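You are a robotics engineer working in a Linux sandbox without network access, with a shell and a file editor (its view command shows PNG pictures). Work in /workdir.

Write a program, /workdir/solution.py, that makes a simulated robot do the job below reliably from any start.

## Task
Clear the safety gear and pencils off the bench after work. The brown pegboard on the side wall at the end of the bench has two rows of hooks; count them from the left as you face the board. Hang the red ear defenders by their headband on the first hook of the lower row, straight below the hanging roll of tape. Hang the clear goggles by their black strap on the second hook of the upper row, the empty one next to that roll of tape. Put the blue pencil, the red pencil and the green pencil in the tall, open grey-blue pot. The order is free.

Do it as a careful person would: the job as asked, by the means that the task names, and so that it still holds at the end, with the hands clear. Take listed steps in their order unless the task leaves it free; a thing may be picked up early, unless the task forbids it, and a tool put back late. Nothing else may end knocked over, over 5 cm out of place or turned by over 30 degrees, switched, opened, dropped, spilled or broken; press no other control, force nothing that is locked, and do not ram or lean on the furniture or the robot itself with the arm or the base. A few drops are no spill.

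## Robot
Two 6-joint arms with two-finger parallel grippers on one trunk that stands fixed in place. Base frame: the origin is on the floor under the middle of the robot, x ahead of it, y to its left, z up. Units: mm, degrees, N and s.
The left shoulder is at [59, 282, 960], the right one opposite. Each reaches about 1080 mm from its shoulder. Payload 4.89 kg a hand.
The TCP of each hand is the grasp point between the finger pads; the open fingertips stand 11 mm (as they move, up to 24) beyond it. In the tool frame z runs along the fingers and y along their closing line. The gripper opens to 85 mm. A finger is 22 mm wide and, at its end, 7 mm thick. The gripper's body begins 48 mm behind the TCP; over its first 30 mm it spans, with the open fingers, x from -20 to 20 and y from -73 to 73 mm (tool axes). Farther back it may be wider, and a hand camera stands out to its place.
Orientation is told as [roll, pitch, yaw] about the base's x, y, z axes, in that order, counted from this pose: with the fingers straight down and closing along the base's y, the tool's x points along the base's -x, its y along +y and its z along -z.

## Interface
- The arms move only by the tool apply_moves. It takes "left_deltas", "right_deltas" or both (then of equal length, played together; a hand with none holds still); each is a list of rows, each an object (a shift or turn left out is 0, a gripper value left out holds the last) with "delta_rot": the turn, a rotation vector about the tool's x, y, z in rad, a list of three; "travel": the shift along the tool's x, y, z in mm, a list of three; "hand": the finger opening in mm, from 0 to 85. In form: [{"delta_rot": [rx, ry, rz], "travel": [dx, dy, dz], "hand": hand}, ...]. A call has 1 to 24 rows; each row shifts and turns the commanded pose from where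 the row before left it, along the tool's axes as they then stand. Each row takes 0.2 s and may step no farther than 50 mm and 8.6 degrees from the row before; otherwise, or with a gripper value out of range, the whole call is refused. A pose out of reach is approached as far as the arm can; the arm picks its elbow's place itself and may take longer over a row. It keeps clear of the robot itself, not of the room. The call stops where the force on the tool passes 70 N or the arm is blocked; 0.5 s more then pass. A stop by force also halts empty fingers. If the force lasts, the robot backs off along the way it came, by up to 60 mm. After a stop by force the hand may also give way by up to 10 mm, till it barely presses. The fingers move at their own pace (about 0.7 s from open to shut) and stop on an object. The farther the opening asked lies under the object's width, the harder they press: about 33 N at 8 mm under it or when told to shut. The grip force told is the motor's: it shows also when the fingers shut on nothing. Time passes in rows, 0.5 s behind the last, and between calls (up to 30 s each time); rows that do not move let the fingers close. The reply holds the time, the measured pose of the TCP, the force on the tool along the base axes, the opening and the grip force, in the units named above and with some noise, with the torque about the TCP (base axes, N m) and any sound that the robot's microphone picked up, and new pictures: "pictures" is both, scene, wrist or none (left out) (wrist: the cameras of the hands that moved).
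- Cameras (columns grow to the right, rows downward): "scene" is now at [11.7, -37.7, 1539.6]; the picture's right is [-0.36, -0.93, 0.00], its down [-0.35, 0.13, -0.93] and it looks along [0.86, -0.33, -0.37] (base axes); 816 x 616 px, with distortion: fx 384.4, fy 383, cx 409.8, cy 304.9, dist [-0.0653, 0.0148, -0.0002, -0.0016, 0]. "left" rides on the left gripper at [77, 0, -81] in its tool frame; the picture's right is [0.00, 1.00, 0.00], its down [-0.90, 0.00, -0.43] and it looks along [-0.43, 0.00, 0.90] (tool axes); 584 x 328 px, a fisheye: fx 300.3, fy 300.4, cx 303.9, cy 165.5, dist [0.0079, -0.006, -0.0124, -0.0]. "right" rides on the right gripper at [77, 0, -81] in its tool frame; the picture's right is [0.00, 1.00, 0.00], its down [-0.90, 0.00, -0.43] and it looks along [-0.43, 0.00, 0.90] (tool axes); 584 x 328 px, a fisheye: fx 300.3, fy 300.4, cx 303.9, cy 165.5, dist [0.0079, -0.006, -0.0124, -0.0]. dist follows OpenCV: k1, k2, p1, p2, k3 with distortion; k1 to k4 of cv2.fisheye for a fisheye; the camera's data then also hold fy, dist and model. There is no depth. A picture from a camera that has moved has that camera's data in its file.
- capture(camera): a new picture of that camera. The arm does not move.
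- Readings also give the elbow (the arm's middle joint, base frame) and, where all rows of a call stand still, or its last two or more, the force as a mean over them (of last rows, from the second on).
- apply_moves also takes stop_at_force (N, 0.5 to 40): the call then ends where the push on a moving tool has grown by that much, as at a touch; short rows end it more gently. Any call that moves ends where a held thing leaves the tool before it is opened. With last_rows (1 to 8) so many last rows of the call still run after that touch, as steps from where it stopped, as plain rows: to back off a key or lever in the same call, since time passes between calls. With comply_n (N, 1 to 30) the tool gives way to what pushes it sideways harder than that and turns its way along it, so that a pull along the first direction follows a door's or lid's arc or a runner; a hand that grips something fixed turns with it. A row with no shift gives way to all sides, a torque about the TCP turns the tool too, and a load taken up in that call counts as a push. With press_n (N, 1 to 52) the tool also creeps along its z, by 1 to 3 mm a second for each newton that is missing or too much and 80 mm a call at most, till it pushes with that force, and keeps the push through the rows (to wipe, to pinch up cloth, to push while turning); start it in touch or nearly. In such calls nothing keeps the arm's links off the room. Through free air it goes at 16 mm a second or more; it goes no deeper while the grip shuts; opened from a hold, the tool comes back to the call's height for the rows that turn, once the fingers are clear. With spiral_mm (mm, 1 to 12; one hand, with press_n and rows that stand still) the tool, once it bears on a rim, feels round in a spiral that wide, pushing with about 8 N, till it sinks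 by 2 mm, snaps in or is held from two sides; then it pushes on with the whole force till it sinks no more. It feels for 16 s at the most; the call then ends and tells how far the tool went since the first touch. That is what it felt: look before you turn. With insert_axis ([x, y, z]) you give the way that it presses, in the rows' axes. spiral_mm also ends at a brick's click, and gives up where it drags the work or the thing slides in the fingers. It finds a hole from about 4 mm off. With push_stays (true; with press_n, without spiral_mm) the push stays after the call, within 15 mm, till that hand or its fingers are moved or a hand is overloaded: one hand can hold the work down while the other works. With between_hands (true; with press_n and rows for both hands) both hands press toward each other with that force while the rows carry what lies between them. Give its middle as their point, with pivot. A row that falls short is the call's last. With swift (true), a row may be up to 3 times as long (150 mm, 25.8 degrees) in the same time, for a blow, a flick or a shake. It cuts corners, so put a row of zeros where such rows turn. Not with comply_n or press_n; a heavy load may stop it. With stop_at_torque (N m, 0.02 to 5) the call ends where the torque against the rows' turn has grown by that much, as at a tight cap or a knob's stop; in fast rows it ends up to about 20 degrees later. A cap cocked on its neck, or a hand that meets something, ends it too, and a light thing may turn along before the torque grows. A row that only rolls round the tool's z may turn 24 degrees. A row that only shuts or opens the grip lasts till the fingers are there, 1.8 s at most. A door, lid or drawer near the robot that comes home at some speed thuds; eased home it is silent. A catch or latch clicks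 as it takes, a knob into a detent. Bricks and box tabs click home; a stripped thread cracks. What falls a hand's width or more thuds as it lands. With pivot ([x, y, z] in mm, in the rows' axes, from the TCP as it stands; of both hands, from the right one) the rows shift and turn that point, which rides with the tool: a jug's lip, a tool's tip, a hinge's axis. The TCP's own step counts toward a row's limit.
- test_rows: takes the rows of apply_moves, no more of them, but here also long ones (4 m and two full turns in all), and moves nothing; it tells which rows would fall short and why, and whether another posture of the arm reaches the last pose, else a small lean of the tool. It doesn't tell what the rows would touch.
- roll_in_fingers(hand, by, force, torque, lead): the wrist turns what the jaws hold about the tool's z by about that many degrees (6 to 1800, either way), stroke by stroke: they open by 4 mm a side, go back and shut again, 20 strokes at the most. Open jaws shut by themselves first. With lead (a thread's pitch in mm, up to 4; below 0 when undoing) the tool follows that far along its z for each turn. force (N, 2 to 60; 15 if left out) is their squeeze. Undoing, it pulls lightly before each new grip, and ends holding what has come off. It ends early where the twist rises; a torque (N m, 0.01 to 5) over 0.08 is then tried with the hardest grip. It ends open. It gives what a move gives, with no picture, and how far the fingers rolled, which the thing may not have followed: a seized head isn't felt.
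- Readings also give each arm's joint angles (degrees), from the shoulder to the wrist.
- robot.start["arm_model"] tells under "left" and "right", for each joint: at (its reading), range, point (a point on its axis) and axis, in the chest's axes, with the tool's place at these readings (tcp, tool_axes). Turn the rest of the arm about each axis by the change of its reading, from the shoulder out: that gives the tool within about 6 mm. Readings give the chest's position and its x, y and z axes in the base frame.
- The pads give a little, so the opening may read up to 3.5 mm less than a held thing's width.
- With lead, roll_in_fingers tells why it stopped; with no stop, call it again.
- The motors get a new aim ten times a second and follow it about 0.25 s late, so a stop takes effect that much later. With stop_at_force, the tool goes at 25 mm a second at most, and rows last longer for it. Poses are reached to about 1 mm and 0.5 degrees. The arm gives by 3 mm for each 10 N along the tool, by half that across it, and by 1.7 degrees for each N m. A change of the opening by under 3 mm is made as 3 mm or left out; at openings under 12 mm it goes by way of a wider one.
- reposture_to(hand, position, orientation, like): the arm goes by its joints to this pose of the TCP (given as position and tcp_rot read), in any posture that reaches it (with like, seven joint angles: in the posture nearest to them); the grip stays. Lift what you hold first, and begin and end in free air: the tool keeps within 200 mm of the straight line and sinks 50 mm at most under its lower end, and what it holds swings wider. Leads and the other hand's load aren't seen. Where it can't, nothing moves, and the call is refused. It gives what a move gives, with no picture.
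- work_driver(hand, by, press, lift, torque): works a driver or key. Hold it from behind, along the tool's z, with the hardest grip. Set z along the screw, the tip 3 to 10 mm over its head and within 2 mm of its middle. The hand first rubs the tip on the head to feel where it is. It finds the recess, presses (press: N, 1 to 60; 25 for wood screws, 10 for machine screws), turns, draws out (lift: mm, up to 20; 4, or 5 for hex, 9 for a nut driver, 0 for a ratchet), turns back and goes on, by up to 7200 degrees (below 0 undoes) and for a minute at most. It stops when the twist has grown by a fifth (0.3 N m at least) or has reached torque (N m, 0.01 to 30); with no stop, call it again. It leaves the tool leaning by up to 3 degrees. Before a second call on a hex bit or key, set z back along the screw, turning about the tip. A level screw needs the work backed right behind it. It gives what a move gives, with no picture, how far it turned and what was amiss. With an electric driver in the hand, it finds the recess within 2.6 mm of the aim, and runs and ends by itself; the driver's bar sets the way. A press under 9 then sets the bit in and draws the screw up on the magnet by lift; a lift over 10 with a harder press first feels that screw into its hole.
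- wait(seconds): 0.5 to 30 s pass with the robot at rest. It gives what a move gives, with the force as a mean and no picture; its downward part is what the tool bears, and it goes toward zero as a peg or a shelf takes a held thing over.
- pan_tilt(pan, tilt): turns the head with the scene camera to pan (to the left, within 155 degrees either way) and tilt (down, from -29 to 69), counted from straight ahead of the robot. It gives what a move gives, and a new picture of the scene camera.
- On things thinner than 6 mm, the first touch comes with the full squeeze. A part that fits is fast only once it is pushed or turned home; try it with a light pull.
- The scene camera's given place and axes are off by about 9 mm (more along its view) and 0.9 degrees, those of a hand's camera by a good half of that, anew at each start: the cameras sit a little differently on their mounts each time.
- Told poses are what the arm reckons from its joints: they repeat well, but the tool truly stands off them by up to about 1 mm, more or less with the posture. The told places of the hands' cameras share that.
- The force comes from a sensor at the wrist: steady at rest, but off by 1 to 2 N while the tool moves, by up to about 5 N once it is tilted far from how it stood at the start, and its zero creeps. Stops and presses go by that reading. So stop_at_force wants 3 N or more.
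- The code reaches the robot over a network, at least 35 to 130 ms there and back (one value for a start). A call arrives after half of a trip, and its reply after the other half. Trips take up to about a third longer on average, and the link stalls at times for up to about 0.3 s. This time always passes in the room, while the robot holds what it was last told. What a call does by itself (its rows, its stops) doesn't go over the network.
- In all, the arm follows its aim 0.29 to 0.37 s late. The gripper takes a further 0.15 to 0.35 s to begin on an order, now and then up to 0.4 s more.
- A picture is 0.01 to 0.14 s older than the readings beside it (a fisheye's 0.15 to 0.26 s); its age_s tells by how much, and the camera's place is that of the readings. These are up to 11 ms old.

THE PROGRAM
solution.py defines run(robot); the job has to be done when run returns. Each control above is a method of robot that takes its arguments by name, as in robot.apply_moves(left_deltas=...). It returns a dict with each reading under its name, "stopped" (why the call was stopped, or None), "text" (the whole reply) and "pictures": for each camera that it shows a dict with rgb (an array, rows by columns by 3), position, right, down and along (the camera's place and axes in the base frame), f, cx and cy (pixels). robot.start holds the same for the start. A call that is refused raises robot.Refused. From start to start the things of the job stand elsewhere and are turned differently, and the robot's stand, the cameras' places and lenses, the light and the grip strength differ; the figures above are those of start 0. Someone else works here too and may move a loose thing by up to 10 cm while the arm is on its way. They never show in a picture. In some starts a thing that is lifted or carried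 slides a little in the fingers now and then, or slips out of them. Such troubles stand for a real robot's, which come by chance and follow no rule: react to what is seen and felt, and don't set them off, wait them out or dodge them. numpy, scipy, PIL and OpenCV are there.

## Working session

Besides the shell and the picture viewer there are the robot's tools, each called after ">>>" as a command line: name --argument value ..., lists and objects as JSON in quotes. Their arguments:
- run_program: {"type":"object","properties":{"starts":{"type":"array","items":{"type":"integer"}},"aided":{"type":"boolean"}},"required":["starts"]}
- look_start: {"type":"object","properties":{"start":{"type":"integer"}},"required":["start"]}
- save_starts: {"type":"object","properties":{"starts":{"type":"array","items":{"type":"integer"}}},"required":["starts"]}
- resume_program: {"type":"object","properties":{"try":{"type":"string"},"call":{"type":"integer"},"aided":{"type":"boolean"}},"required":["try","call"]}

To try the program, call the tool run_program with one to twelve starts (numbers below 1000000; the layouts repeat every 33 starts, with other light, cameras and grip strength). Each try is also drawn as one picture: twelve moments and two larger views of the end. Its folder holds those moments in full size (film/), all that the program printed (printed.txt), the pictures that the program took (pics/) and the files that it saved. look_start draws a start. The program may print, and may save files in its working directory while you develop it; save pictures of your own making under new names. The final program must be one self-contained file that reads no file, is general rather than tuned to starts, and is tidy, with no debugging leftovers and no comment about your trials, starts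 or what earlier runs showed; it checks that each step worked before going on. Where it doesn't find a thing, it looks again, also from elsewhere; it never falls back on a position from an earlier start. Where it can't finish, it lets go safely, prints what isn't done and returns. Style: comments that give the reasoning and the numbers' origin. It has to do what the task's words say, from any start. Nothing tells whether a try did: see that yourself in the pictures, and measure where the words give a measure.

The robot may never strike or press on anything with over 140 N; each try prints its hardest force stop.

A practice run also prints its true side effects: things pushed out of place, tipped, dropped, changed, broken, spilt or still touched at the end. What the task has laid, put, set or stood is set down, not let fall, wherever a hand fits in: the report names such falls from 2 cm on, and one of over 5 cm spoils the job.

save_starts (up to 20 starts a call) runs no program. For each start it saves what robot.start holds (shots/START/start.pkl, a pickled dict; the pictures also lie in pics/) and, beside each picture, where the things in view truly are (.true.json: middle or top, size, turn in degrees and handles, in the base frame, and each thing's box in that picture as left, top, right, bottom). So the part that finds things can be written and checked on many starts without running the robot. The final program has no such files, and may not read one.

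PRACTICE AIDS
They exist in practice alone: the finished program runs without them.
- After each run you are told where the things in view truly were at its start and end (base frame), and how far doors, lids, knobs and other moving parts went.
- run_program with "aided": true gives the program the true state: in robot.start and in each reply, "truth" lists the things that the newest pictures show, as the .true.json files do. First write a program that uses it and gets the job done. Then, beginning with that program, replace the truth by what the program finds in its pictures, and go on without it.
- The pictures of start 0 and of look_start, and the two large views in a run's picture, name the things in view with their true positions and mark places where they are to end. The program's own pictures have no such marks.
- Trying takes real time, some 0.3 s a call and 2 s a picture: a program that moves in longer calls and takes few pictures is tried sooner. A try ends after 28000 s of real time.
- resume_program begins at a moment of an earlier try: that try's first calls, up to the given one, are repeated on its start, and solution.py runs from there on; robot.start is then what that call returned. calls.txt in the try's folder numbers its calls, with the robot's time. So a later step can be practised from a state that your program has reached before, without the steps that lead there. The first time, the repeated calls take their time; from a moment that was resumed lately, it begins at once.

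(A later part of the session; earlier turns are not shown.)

```bash
cd /workdir; cat src/d_things.py; cat dev/core0.py dev/env.py
```

```text
# ---------------------------------------------------------------- ear defenders and goggles

def standing_at(v):
    """The pose of a thing on the bench from x, y, z and its turn about the vertical."""
    return Pose(v[:3], turn(Z, v[3]))


def ball(centre, radii):
    """Points spread over an ellipsoid."""
    return np.array([centre + radii * heading(a, e) for e in (-60, -30, 0, 30, 60)
                     for a in range(0, 360, 30)] + [centre + radii * Z, centre - radii * Z])


class Gear:
    """A thing with a stiff dark loop to hang it by.

    Its frame, as it lies: origin on the bench under the loop's apex, x out through the apex, z up.
    The loop is an arc of an ellipse whose plane dips toward the apex; the band leans by itself.
    """

    ARC = 105    # the dark part reaches this far to each side of the apex

    def __init__(self, name, half_span, depth, dip, lean, width, thickness, body, red):
        self.name, self.width, self.thickness, self.red = name, width, thickness, red
        self.half_span, self.depth, self.body = half_span, depth, body
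        self.outward, self.apex = heading(0, -dip), width / 2 * Z
        self.across = heading(0, 90 - lean)    # along the band's width
        self.upward = heading(0, -lean)        # square to the band at the apex
        angles = np.linspace(-self.ARC, self.ARC, 31)
        self.line = np.array([self.middle(a) for a in angles])
        normals = np.array([self.normal(a) for a in angles])
        outline = np.array([(1, 0.8), (0, 1), (-1, 0.8), (-1, -0.8), (0, -1), (1, -0.8)])
        self.sections = (self.line[:, None] + outline[:, :1] * thickness / 2 * normals[:, None]
                         + outline[:, 1:] * width / 2 * self.across)
        self.points = np.vstack([self.sections.reshape(-1, 3), body])
        self.pose = None

    def middle(self, angle):
        c, s, _ = heading(angle)
        return self.apex + self.depth * (c - 1) * self.outward + self.half_span * s * Y

    def normal(self, angle):
        c, s, _ = heading(angle)
        return unit(c / (self.depth * self.outward @ self.upward) * self.upward + s / self.half_span * Y)

    def contrast(self, view, shade, pose, reach):
        """Along the loop: how much lighter it is just outside both its outlines, and where it is seen."""
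        at = view.project(pose(self.sections))
        middle = at.mean(1)
        side = normals_of(np.gradient(middle, axis=0))
        spread = ((at - middle[:, None]) * side[:, None]).sum(2)
        low, high = spread.min(1), spread.max(1)
        inset = np.minimum(reach, (high - low) / 2)
        probes = middle + np.array([low - reach, low + inset, high + reach, high - inset])[..., None] * side
        a, b, c, d = sample(shade, probes)
        return (np.tanh(2 * (a - b)) + np.tanh(2 * (c - d))) / 2, view.sees(probes).all(0)

    def fit(self, views, posed, start, steps, cost=lambda v: 0.0):
        """Fits the loop's outline, coarse to fine; posed(v) is the pose for the variables v.
        Returns the pose and the mean contrast of the part in view (about 0.5 when right)."""
        best = np.asarray(start, float)
        for sigma, reach in ((2.5, 4.0), (1.3, 2.2), (0.7, 1.4)):
            shades = [blur(v.shade, sigma) for v in views]

            def score(v):
                parts = [self.contrast(view, shade, posed(v), reach) for view, shade in zip(views, shades)]
                edges, seen = np.concatenate(parts, 1)
                return (edges * seen).sum() / max(seen.sum(), 10)

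            best, _ = maximise(lambda v: score(v) - cost(v), best, steps * sigma / 2.5)
        return posed(best), score(best)

    def refit(self, views):
        """The same thing close up, still flat on the bench."""
        start = np.r_[self.pose.p, np.degrees(np.arctan2(self.pose.R[1, 0], self.pose.R[0, 0]))]
        # Turning about the loop's own middle keeps the turn and the shifts apart in the search.
        hub = Pose(-self.depth * X, np.eye(3))
        start[:3] = self.pose(hub.p)
        return self.fit(views, lambda v: standing_at(np.r_[v[:2], start[2], v[2]]) * hub.inverse(),
                        start[[0, 1, 3]], np.array([4, 4, 3]),
                        lambda v: 0.02 * ((v[2] - start[3]) / 5) ** 2)

    def find(self, views, bench, low, high):
        """Searches the bench between two corners for the loop, in every turn."""
        cell, margin = 4.0, 220
        xs, ys = (np.arange(a - margin, b + margin, cell) for a, b in zip(low, high))
        disc = cv2.getStructuringElement(cv2.MORPH_ELLIPSE, (25, 25))
        darks = [np.minimum(blur(cv2.morphologyEx(v.shade, cv2.MORPH_BLACKHAT, disc), 1.0), 0.6) for v in views]
        reds = [np.clip(np.log((v.rgb[..., 0] + 10) / (v.rgb[..., 1] + 10)) - 0.2, 0, 0.6) for v in views]
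        layers = {}

        def layer(images, z):
            """What the views agree on in the level plane z above the bench."""
            key = id(images), round(z / 5)
            if key not in layers:
                pixels = [v.project(grid(xs, ys, [bench + 5 * key[1]])) for v in views]
                seen = np.array([v.sees(at) for v, at in zip(views, pixels)])
                total = sum(sample(image, at) * s for image, at, s in zip(images, pixels, seen))
                layers[key] = (total / np.maximum(seen.sum(0), len(views) / 2)).reshape(len(xs), len(ys))
            return layers[key]

        # Dark on the loop, not dark beside it nor where the loop would go on; red on the cups.
        beside = np.array([self.normal(a) for a in np.linspace(-self.ARC, self.ARC, len(self.line))])
        probes = [(darks, self.line, 1.0), (darks, self.line + 22 * beside, -0.35),
                  (darks, self.line - 22 * beside, -0.35)]
        if len(self.red):
            probes.append((reds, self.red, 1.0))
        pad, found = int(margin / cell), []
        for yaw in range(0, 360, 5):
            score = 0.0
            for images, points, weight in probes:
                for point in points @ turn(Z, yaw).T:
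                    i, j = np.round(point[:2] / cell).astype(int) + pad
                    score = score + weight / len(points) * layer(images, point[2])[
                        i:i + len(xs) - 2 * pad, j:j + len(ys) - 2 * pad]
            i, j = np.unravel_index(score.argmax(), score.shape)
            found.append((score.max(), xs[i + pad], ys[j + pad], yaw))
        rough, x, y, yaw = max(found)
        self.pose = standing_at([x, y, bench, yaw])
        self.pose, score = self.refit(views)
        return rough, score


def ear_defenders():
    """Sizes from pictures: a padded band on a 107 mm circle, and two cups 95 x 50 x 82 mm."""
    cups = [np.array([-138.0, y, 42]) for y in (-34, 34)]
    return Gear("ear defenders", half_span=53.5, depth=53.5, dip=12, lean=15, width=34, thickness=8,
                body=np.vstack([ball(c, np.array([50, 28, 41])) for c in cups]),
                red=np.array([(x, y, 58.0) for x in (-160, -138, -116) for y in (-42, 42)]))


def goggles():
    """Sizes from pictures: a 20 mm strap that slopes down from a frame 164 mm wide and 76 high."""
    frame = [(-82 - r * np.cos(a), 80 * np.sin(a), z) for a in np.radians(np.arange(-90, 91, 10))
             for r in (45, 76) for z in (2, 38, 76)]
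    return Gear("goggles", half_span=80, depth=60.5, dip=21, lean=0, width=20, thickness=2,
                body=np.array(frame), red=np.empty((0, 3)))


# ---------------------------------------------------------------- pot

class Pot:
    RADIUS, BORE, HEIGHT, FLOOR = 50.0, 46.0, 140.0, 6.0

    def __init__(self):
        self.foot = None

    def outline(self, view, feet):
        """Pixels on the rim, the two sides and the foot's front, with their outward normals."""
        toward = unit((view.pose.p - feet.mean(0)) * [1, 1, 0])
        beside = np.cross(Z, toward)
        graze = np.arccos(min(1.0, self.RADIUS / np.linalg.norm((view.pose.p - feet.mean(0))[:2])))
        rim, foot = np.radians(np.arange(0, 360, 12)), np.linspace(-graze, graze, 12)
        angle = np.r_[rim, foot, [graze] * 9, [-graze] * 9][:, None]
        height = np.r_[0 * rim + self.HEIGHT, 0 * foot, np.tile(np.linspace(10, self.HEIGHT - 10, 9), 2)]
        out = np.cos(angle) * toward + np.sin(angle) * beside
        along = np.where((np.arange(len(angle)) < len(rim) + len(foot))[:, None], np.cross(Z, out), Z)
        points = feet[:, None] + self.RADIUS * out + height[:, None] * Z
        at = view.project(points)
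        side = normals_of(view.project(points + along) - at)
        return at, side * np.sign(((view.project(points + out) - at) * side).sum(-1, keepdims=True))

    def scores(self, views, images, feet, reach):
        """Outline contrast of any sign, times the share of the inside that has the pot's colour."""
        core = np.array([r * heading(a) + z * Z for r, a in ((0, 0), (32, 0), (32, 90), (32, 180), (32, 270))
                         for z in (20, 55, 90, 125)])
        total, weight = 0.0, 0.0
        for view, (colour, match) in zip(views, images):
            at, out = self.outline(view, feet)
            seen, inside = view.sees(at), view.project(feet[:, None] + core)
            step = np.linalg.norm(sample(colour, at + reach * out) - sample(colour, at - reach * out), axis=-1)
            shown = view.sees(inside)
            share = (sample(match, inside) * shown).sum(1) / np.maximum(shown.sum(1), 1)
            total, weight = total + (np.tanh(2 * step) * seen).sum(1) * share, weight + seen.sum(1)
        return total / np.maximum(weight, 30 * max(1, len(views) / 2))

    def find(self, views, bench, low, high):
        """Searches the bench between two corners; returns the foot's middle and its score."""
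        def images(sigma):
            for view in views:
                colour = blur(np.log(view.rgb + 10), sigma)
                # Grey-blue: clearly more blue than red, but less so than the machines' paint.
                blue = colour[..., 2] - colour[..., 0]
                yield colour, np.clip(np.minimum(blue - 0.02, 0.85 - blue) / 0.12, 0, 1)

        rough, sharp = list(images(1.6)), list(images(0.7))
        feet = grid(np.arange(low[0], high[0], 5), np.arange(low[1], high[1], 5), [bench])
        # The outline depends a little on where the pot stands, so it is scored patch by patch.
        patch = (feet[:, 0] // 120) * 1000 + feet[:, 1] // 120
        score = np.empty(len(feet))
        for key in np.unique(patch):
            score[patch == key] = self.scores(views, rough, feet[patch == key], 2.5)
        best, top = maximise(lambda v: self.scores(views, sharp, np.r_[v, bench][None], 1.3)[0],
                             feet[score.argmax(), :2], np.array([2, 2]))
        return np.r_[best, bench], top


# ---------------------------------------------------------------- pencils

class Pencil:
    """Its frame: origin at the blunt end of its axis, x toward the point, z up as it lies."""

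    LENGTH, PAINTED, RADIUS = 175.0, 157.0, 3.6

    def __init__(self, colour):
        self.colour, self.name, self.pose = colour, colour + " pencil", None
        self.points = np.linspace(0, self.LENGTH, 23)[:, None] * X

    def paint(self, view):
        """How strongly each pixel has this pencil's colour; about 0 on the bench."""
        red, green, blue = np.moveaxis(np.log(blur(view.rgb, 0.6) + 15), -1, 0)
        return {"red": red - green - np.abs(green - blue), "blue": blue - np.maximum(green, red),
                "green": 2 * np.minimum(green - red, green - blue)}[self.colour]

    def strip(self, views, images, pose, along, across):
        """The views' middle value on a patch of the pencil's frame; NaN where none sees it."""
        points = pose(grid(along, across, [0]))
        values = []
        for view, image in zip(views, images):
            at = view.project(points)
            values.append(np.ma.masked_array(sample(image, at), ~view.sees(at)))
        return np.ma.median(np.ma.stack(values), 0).filled(np.nan).reshape(len(along), len(across))

    def find(self, views, bench, low, high):
        """Searches the bench between two corners for a thin, long streak of the colour."""
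        cell = 2.0
        xs, ys = (np.arange(a - 90, b + 90, cell) for a, b in zip(low, high))
        paints = [self.paint(v) for v in views]
        flat = np.nan_to_num(self.strip(views, paints, Pose((bench + self.RADIUS) * Z, np.eye(3)), xs, ys))
        offsets = grid(np.arange(-42, 43), np.arange(-42, 43)) * cell
        found = []
        for yaw in range(0, 180, 3):
            d, n = heading(yaw)[:2], heading(yaw + 90)[:2]
            # A streak stands out on both sides, 10 mm away; a wide patch of the colour does not.
            sides = [cv2.warpAffine(flat, np.column_stack([np.eye(2), s * 10 / cell * n[::-1]]), flat.shape[::-1])
                     for s in (-1, 1)]
            ridge = np.clip(flat - np.maximum(*sides), -0.1, 0.3)
            line = (np.abs(offsets @ d) < self.PAINTED / 2) * np.exp(-(offsets @ n / 2) ** 2)
            score = cv2.filter2D(ridge, -1, (line / line.sum()).reshape(85, 85), borderType=cv2.BORDER_CONSTANT)
            i, j = np.unravel_index(score.argmax(), score.shape)
            found.append((score.max(), xs[i], ys[j], yaw))
        score, x, y, yaw = max(found)
        self.pose = standing_at([x, y, bench + self.RADIUS, yaw]) * Pose(-self.PAINTED / 2 * X, np.eye(3))
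        return score

    def refit(self, views):
        """Sets the axis on the streak and the ends on the paint's ends. Returns the pose, turned
        so that x runs toward the bare wood of the point, and the share of paint found in view."""
        paints, pose = [self.paint(v) for v in views], self.pose
        along, across = np.arange(-30, self.PAINTED + 31, 1.0), np.arange(-14, 14.1, 0.5)
        body = (along > 8) & (along < self.PAINTED - 8)
        for _ in range(3):
            patch = self.strip(views, paints, pose, along, across)
            seen = np.isfinite(patch).all(1)
            if (seen & body).sum() < 30:
                return pose, 0.0
            patch = np.nan_to_num(patch)
            patch -= np.percentile(patch, 25, axis=1, keepdims=True)
            peak = patch.max(1)
            level = max(np.median(peak[seen & body]), 0.2)
            rows = seen & body & (peak > 0.5 * level)
            if rows.sum() < 25:
                return pose, 0.0
            weight = np.clip(patch[rows] - 0.6 * peak[rows, None], 0, None)
            slope, offset = np.polyfit(along[rows], weight @ across / weight.sum(1), 1)
            pose = pose * standing_at([0, offset, 0, np.degrees(np.arctan(slope))])
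        # Slide a bar of the painted length along the axis; what is hidden counts neither way.
        painted = np.clip(patch[:, np.abs(across) < 2].mean(1) / level - 0.5, -0.5, 0.5) * seen
        slides = np.arange(-28, 29)
        fits = [painted[(along >= s) & (along < s + self.PAINTED)].sum() - 0.01 * abs(s) for s in slides]
        pose = pose * Pose(slides[np.argmax(fits)] * X, np.eye(3))
        return pose, rows.sum() / (seen & body).sum()

    def point_outward(self, views):
        """Turns the frame end for end if the bare wood, yellower than the bench, is at its origin."""
        channel = 1 if self.colour == "red" else 0    # one in which the paint's blur looks least like wood
        woods = [np.log((v.rgb[..., channel] + 15) / (v.rgb[..., 2] + 15)) for v in views]
        ends = [self.pose, self.pose * standing_at([self.PAINTED, 0, 0, 180])]
        strips = [self.strip(views, woods, end, self.PAINTED + np.arange(4, 12), [-8, -1, 0, 1, 8]) for end in ends]
        wood = [np.nan_to_num(s[:, 1:4].mean() - s[:, ::4].mean(), nan=0.04) for s in strips]
        self.pose = ends[np.argmax(wood)]
        return wood

import numpy as np, cv2
from scipy.spatial.transform import Rotation as Rot
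R0=np.diag([-1.,1,-1])
def unit(v):
    v=np.asarray(v,float); return v/np.linalg.norm(v)
def rot(axis,deg): return Rot.from_rotvec(unit(axis)*np.radians(deg)).as_matrix()
def from_rpy(rpy): return Rot.from_euler('xyz',rpy,degrees=True).as_matrix()@R0
def to_rpy(R): return Rot.from_matrix(R@R0.T).as_euler('xyz',degrees=True)
def frame(z,x):
    z=unit(z); x=np.asarray(x,float); x=unit(x-z*(x@z)); return np.column_stack([x,np.cross(z,x),z])
CAM_P=np.array([77.,0,-81]); CAM_R=np.array([[0,1,0],[-.9026,0,-.4305],[-.4305,0,.9026]]).T
def look_pose(eye,target,up):
    """tool pose with camera at eye looking at target; tool x roughly along up"""
    a=unit(np.asarray(target,float)-eye); d=-unit(np.asarray(up,float)-a*(np.asarray(up,float)@a)); r=np.cross(d,a)
    R=np.column_stack([r,d,a])@CAM_R.T
    R=Rot.from_matrix(R).as_matrix()
    return np.asarray(eye,float)-R@CAM_P,R
class Kin:
    def __init__(s,start,side):
        m=start['arm_model'][side]; k=[0,1,3,4,5,6]
        c=np.array(start['chest position'])
        s.at=np.array(m['at'])[k]; s.rng=np.array(m['range'])[k]
        s.pt=np.array(m['point'])[k]+c; s.ax=np.array([unit(a) for a in np.array(m['axis'])[k]])
        s.tcp=np.array(m['tcp'])+c; s.R=Rot.from_matrix(np.array(m['tool_axes']).T).as_matrix()
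    def fk(s,q):
        R=np.eye(3); t=np.zeros(3); P=[];A=[]
        for i in range(6):
            P.append(R@s.pt[i]+t); A.append(R@s.ax[i])
            Ri=cv2.Rodrigues(s.ax[i]*np.radians(q[i]-s.at[i]))[0]
            t=t+R@(s.pt[i]-Ri@s.pt[i]); R=R@Ri
        return R@s.tcp+t,R@s.R,np.array(P),np.array(A)
    def ik(s,p,R,q):
        q=np.array(q,float)
        for it in range(60):
            pp,RR,P,A=s.fk(q)
            e=np.r_[p-pp,200*cv2.Rodrigues(R@RR.T)[0].ravel()]
            if np.linalg.norm(e)<.1: return q
            J=np.vstack([np.cross(A,pp-P).T,200*A.T])
            dq=np.degrees(np.linalg.solve(J.T@J+25*np.eye(6),J.T@e))
            q+=dq*min(1,15/np.abs(dq).max())
        return None
class Arm:
    def __init__(s,robot,side):
        s.robot=robot; s.side=side; s.kin=Kin(robot.start,side); s.read(robot.start)
    def read(s,r):
        s.r=r; s.p=np.array(r[s.side+'_position']); s.R=from_rpy(r[s.side+'_tcp_rot']); s.q=np.array(r[s.side+'_joint angles'])[[0,1,3,4,5,6]]
        s.f=np.array(r[s.side+'_wrist_force']); s.w=r[s.side+'_grip_width']; s.m=np.array(r[s.side+'_moment'])
    def go(s,p,R=None,hand=None,step=40,turn=8,pictures=None,**kw):
        R=s.R if R is None else R; p=np.asarray(p,float)
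        rv=Rot.from_matrix(s.R.T@R).as_rotvec()
        n=max(1,int(np.ceil(max(np.linalg.norm(p-s.p)/step,np.degrees(np.linalg.norm(rv))/turn))))
        rows=[]
        for i in range(n):
            Ri=s.R@Rot.from_rotvec(rv*i/n).as_matrix()
            row={'travel':(Ri.T@(p-s.p)/n).tolist(),'delta_rot':(rv/n).tolist()}
            if hand is not None: row['hand']=hand
            rows.append(row)
        for i in range(0,n,24):
            k=dict(kw)
            if pictures and i+24>=n: k['pictures']=pictures
            r=s.robot.apply_moves(**{s.side+'_deltas':rows[i:i+24]},**k); s.read(r)
            if r['stopped']: print('stopped',r['stopped']); break
        print(s.side,'t',r['clock'],'err',np.round(s.p-p,1),round(np.degrees(Rot.from_matrix(s.R.T@R).magnitude()),2),'q',s.q,'f',s.f,'w',s.w)
        return r
    def grip(s,w,**kw):
        r=s.robot.apply_moves(**{s.side+'_deltas':[{'hand':w}]},**kw); s.read(r); print('grip',s.w,r[s.side+'_finger_force'],s.f,s.m); return r
import glob,pickle,json,time,sys
for f in sorted(glob.glob('/workdir/src/*.py')): exec(compile(open(f).read(),f,'exec'))
def tool_of(r,side): return Pose(r[side+'_position'],Rotation.from_euler('xyz',r[side+'_tcp_rot'],degrees=True).as_matrix()@DOWN)
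def mkview(r,side,mount=np.zeros(6)):
    if side=='scene': return View(r['pictures'][side])
    return View(r['pictures'][side],mount,tool_of(r,side),r[side+'_grip_width'])
def truth(s):
    T={}
    for c in ['scene','left','right']:
        for t in json.load(open(f'/workdir/shots/{s%33}/pics/000_{c}.true.json'))['things']: T[(t['name'],tuple(t.get('centre',t.get('top'))))]=t
    return list(T.values())
def dataset(path):
    D=pickle.load(open(path+'/data.pkl','rb')); M={}
    for side,k in(('right','calR'),('left','calL')): M[side]=calibrate([mkview(r,side) for r in D[k]])
    V={}
    for k,rs in D.items():
        side=list(rs[0]['pictures'])[0]; V[k]=[mkview(r,side,M.get(side)) for r in rs]
    return V,M
def drawcloud(P,k=1.):
    P=P[np.argsort(P[:,2])]; im=np.zeros((int(620*k),int(1400*k),3),np.uint8); col=cv2.applyColorMap(np.clip((P[:,2]-845)*1.2,0,255).astype(np.uint8),cv2.COLORMAP_TURBO)[:,0]
    u=((650-P[:,1])*k).astype(int); v=((1130-P[:,0])*k).astype(int); ok=(u>=0)&(v>=0)&(u<im.shape[1]-1)&(v<im.shape[0]-1)
    for a in(0,1):
        for b in(0,1): im[v[ok]+a,u[ok]+b]=col[ok]
    return im
```

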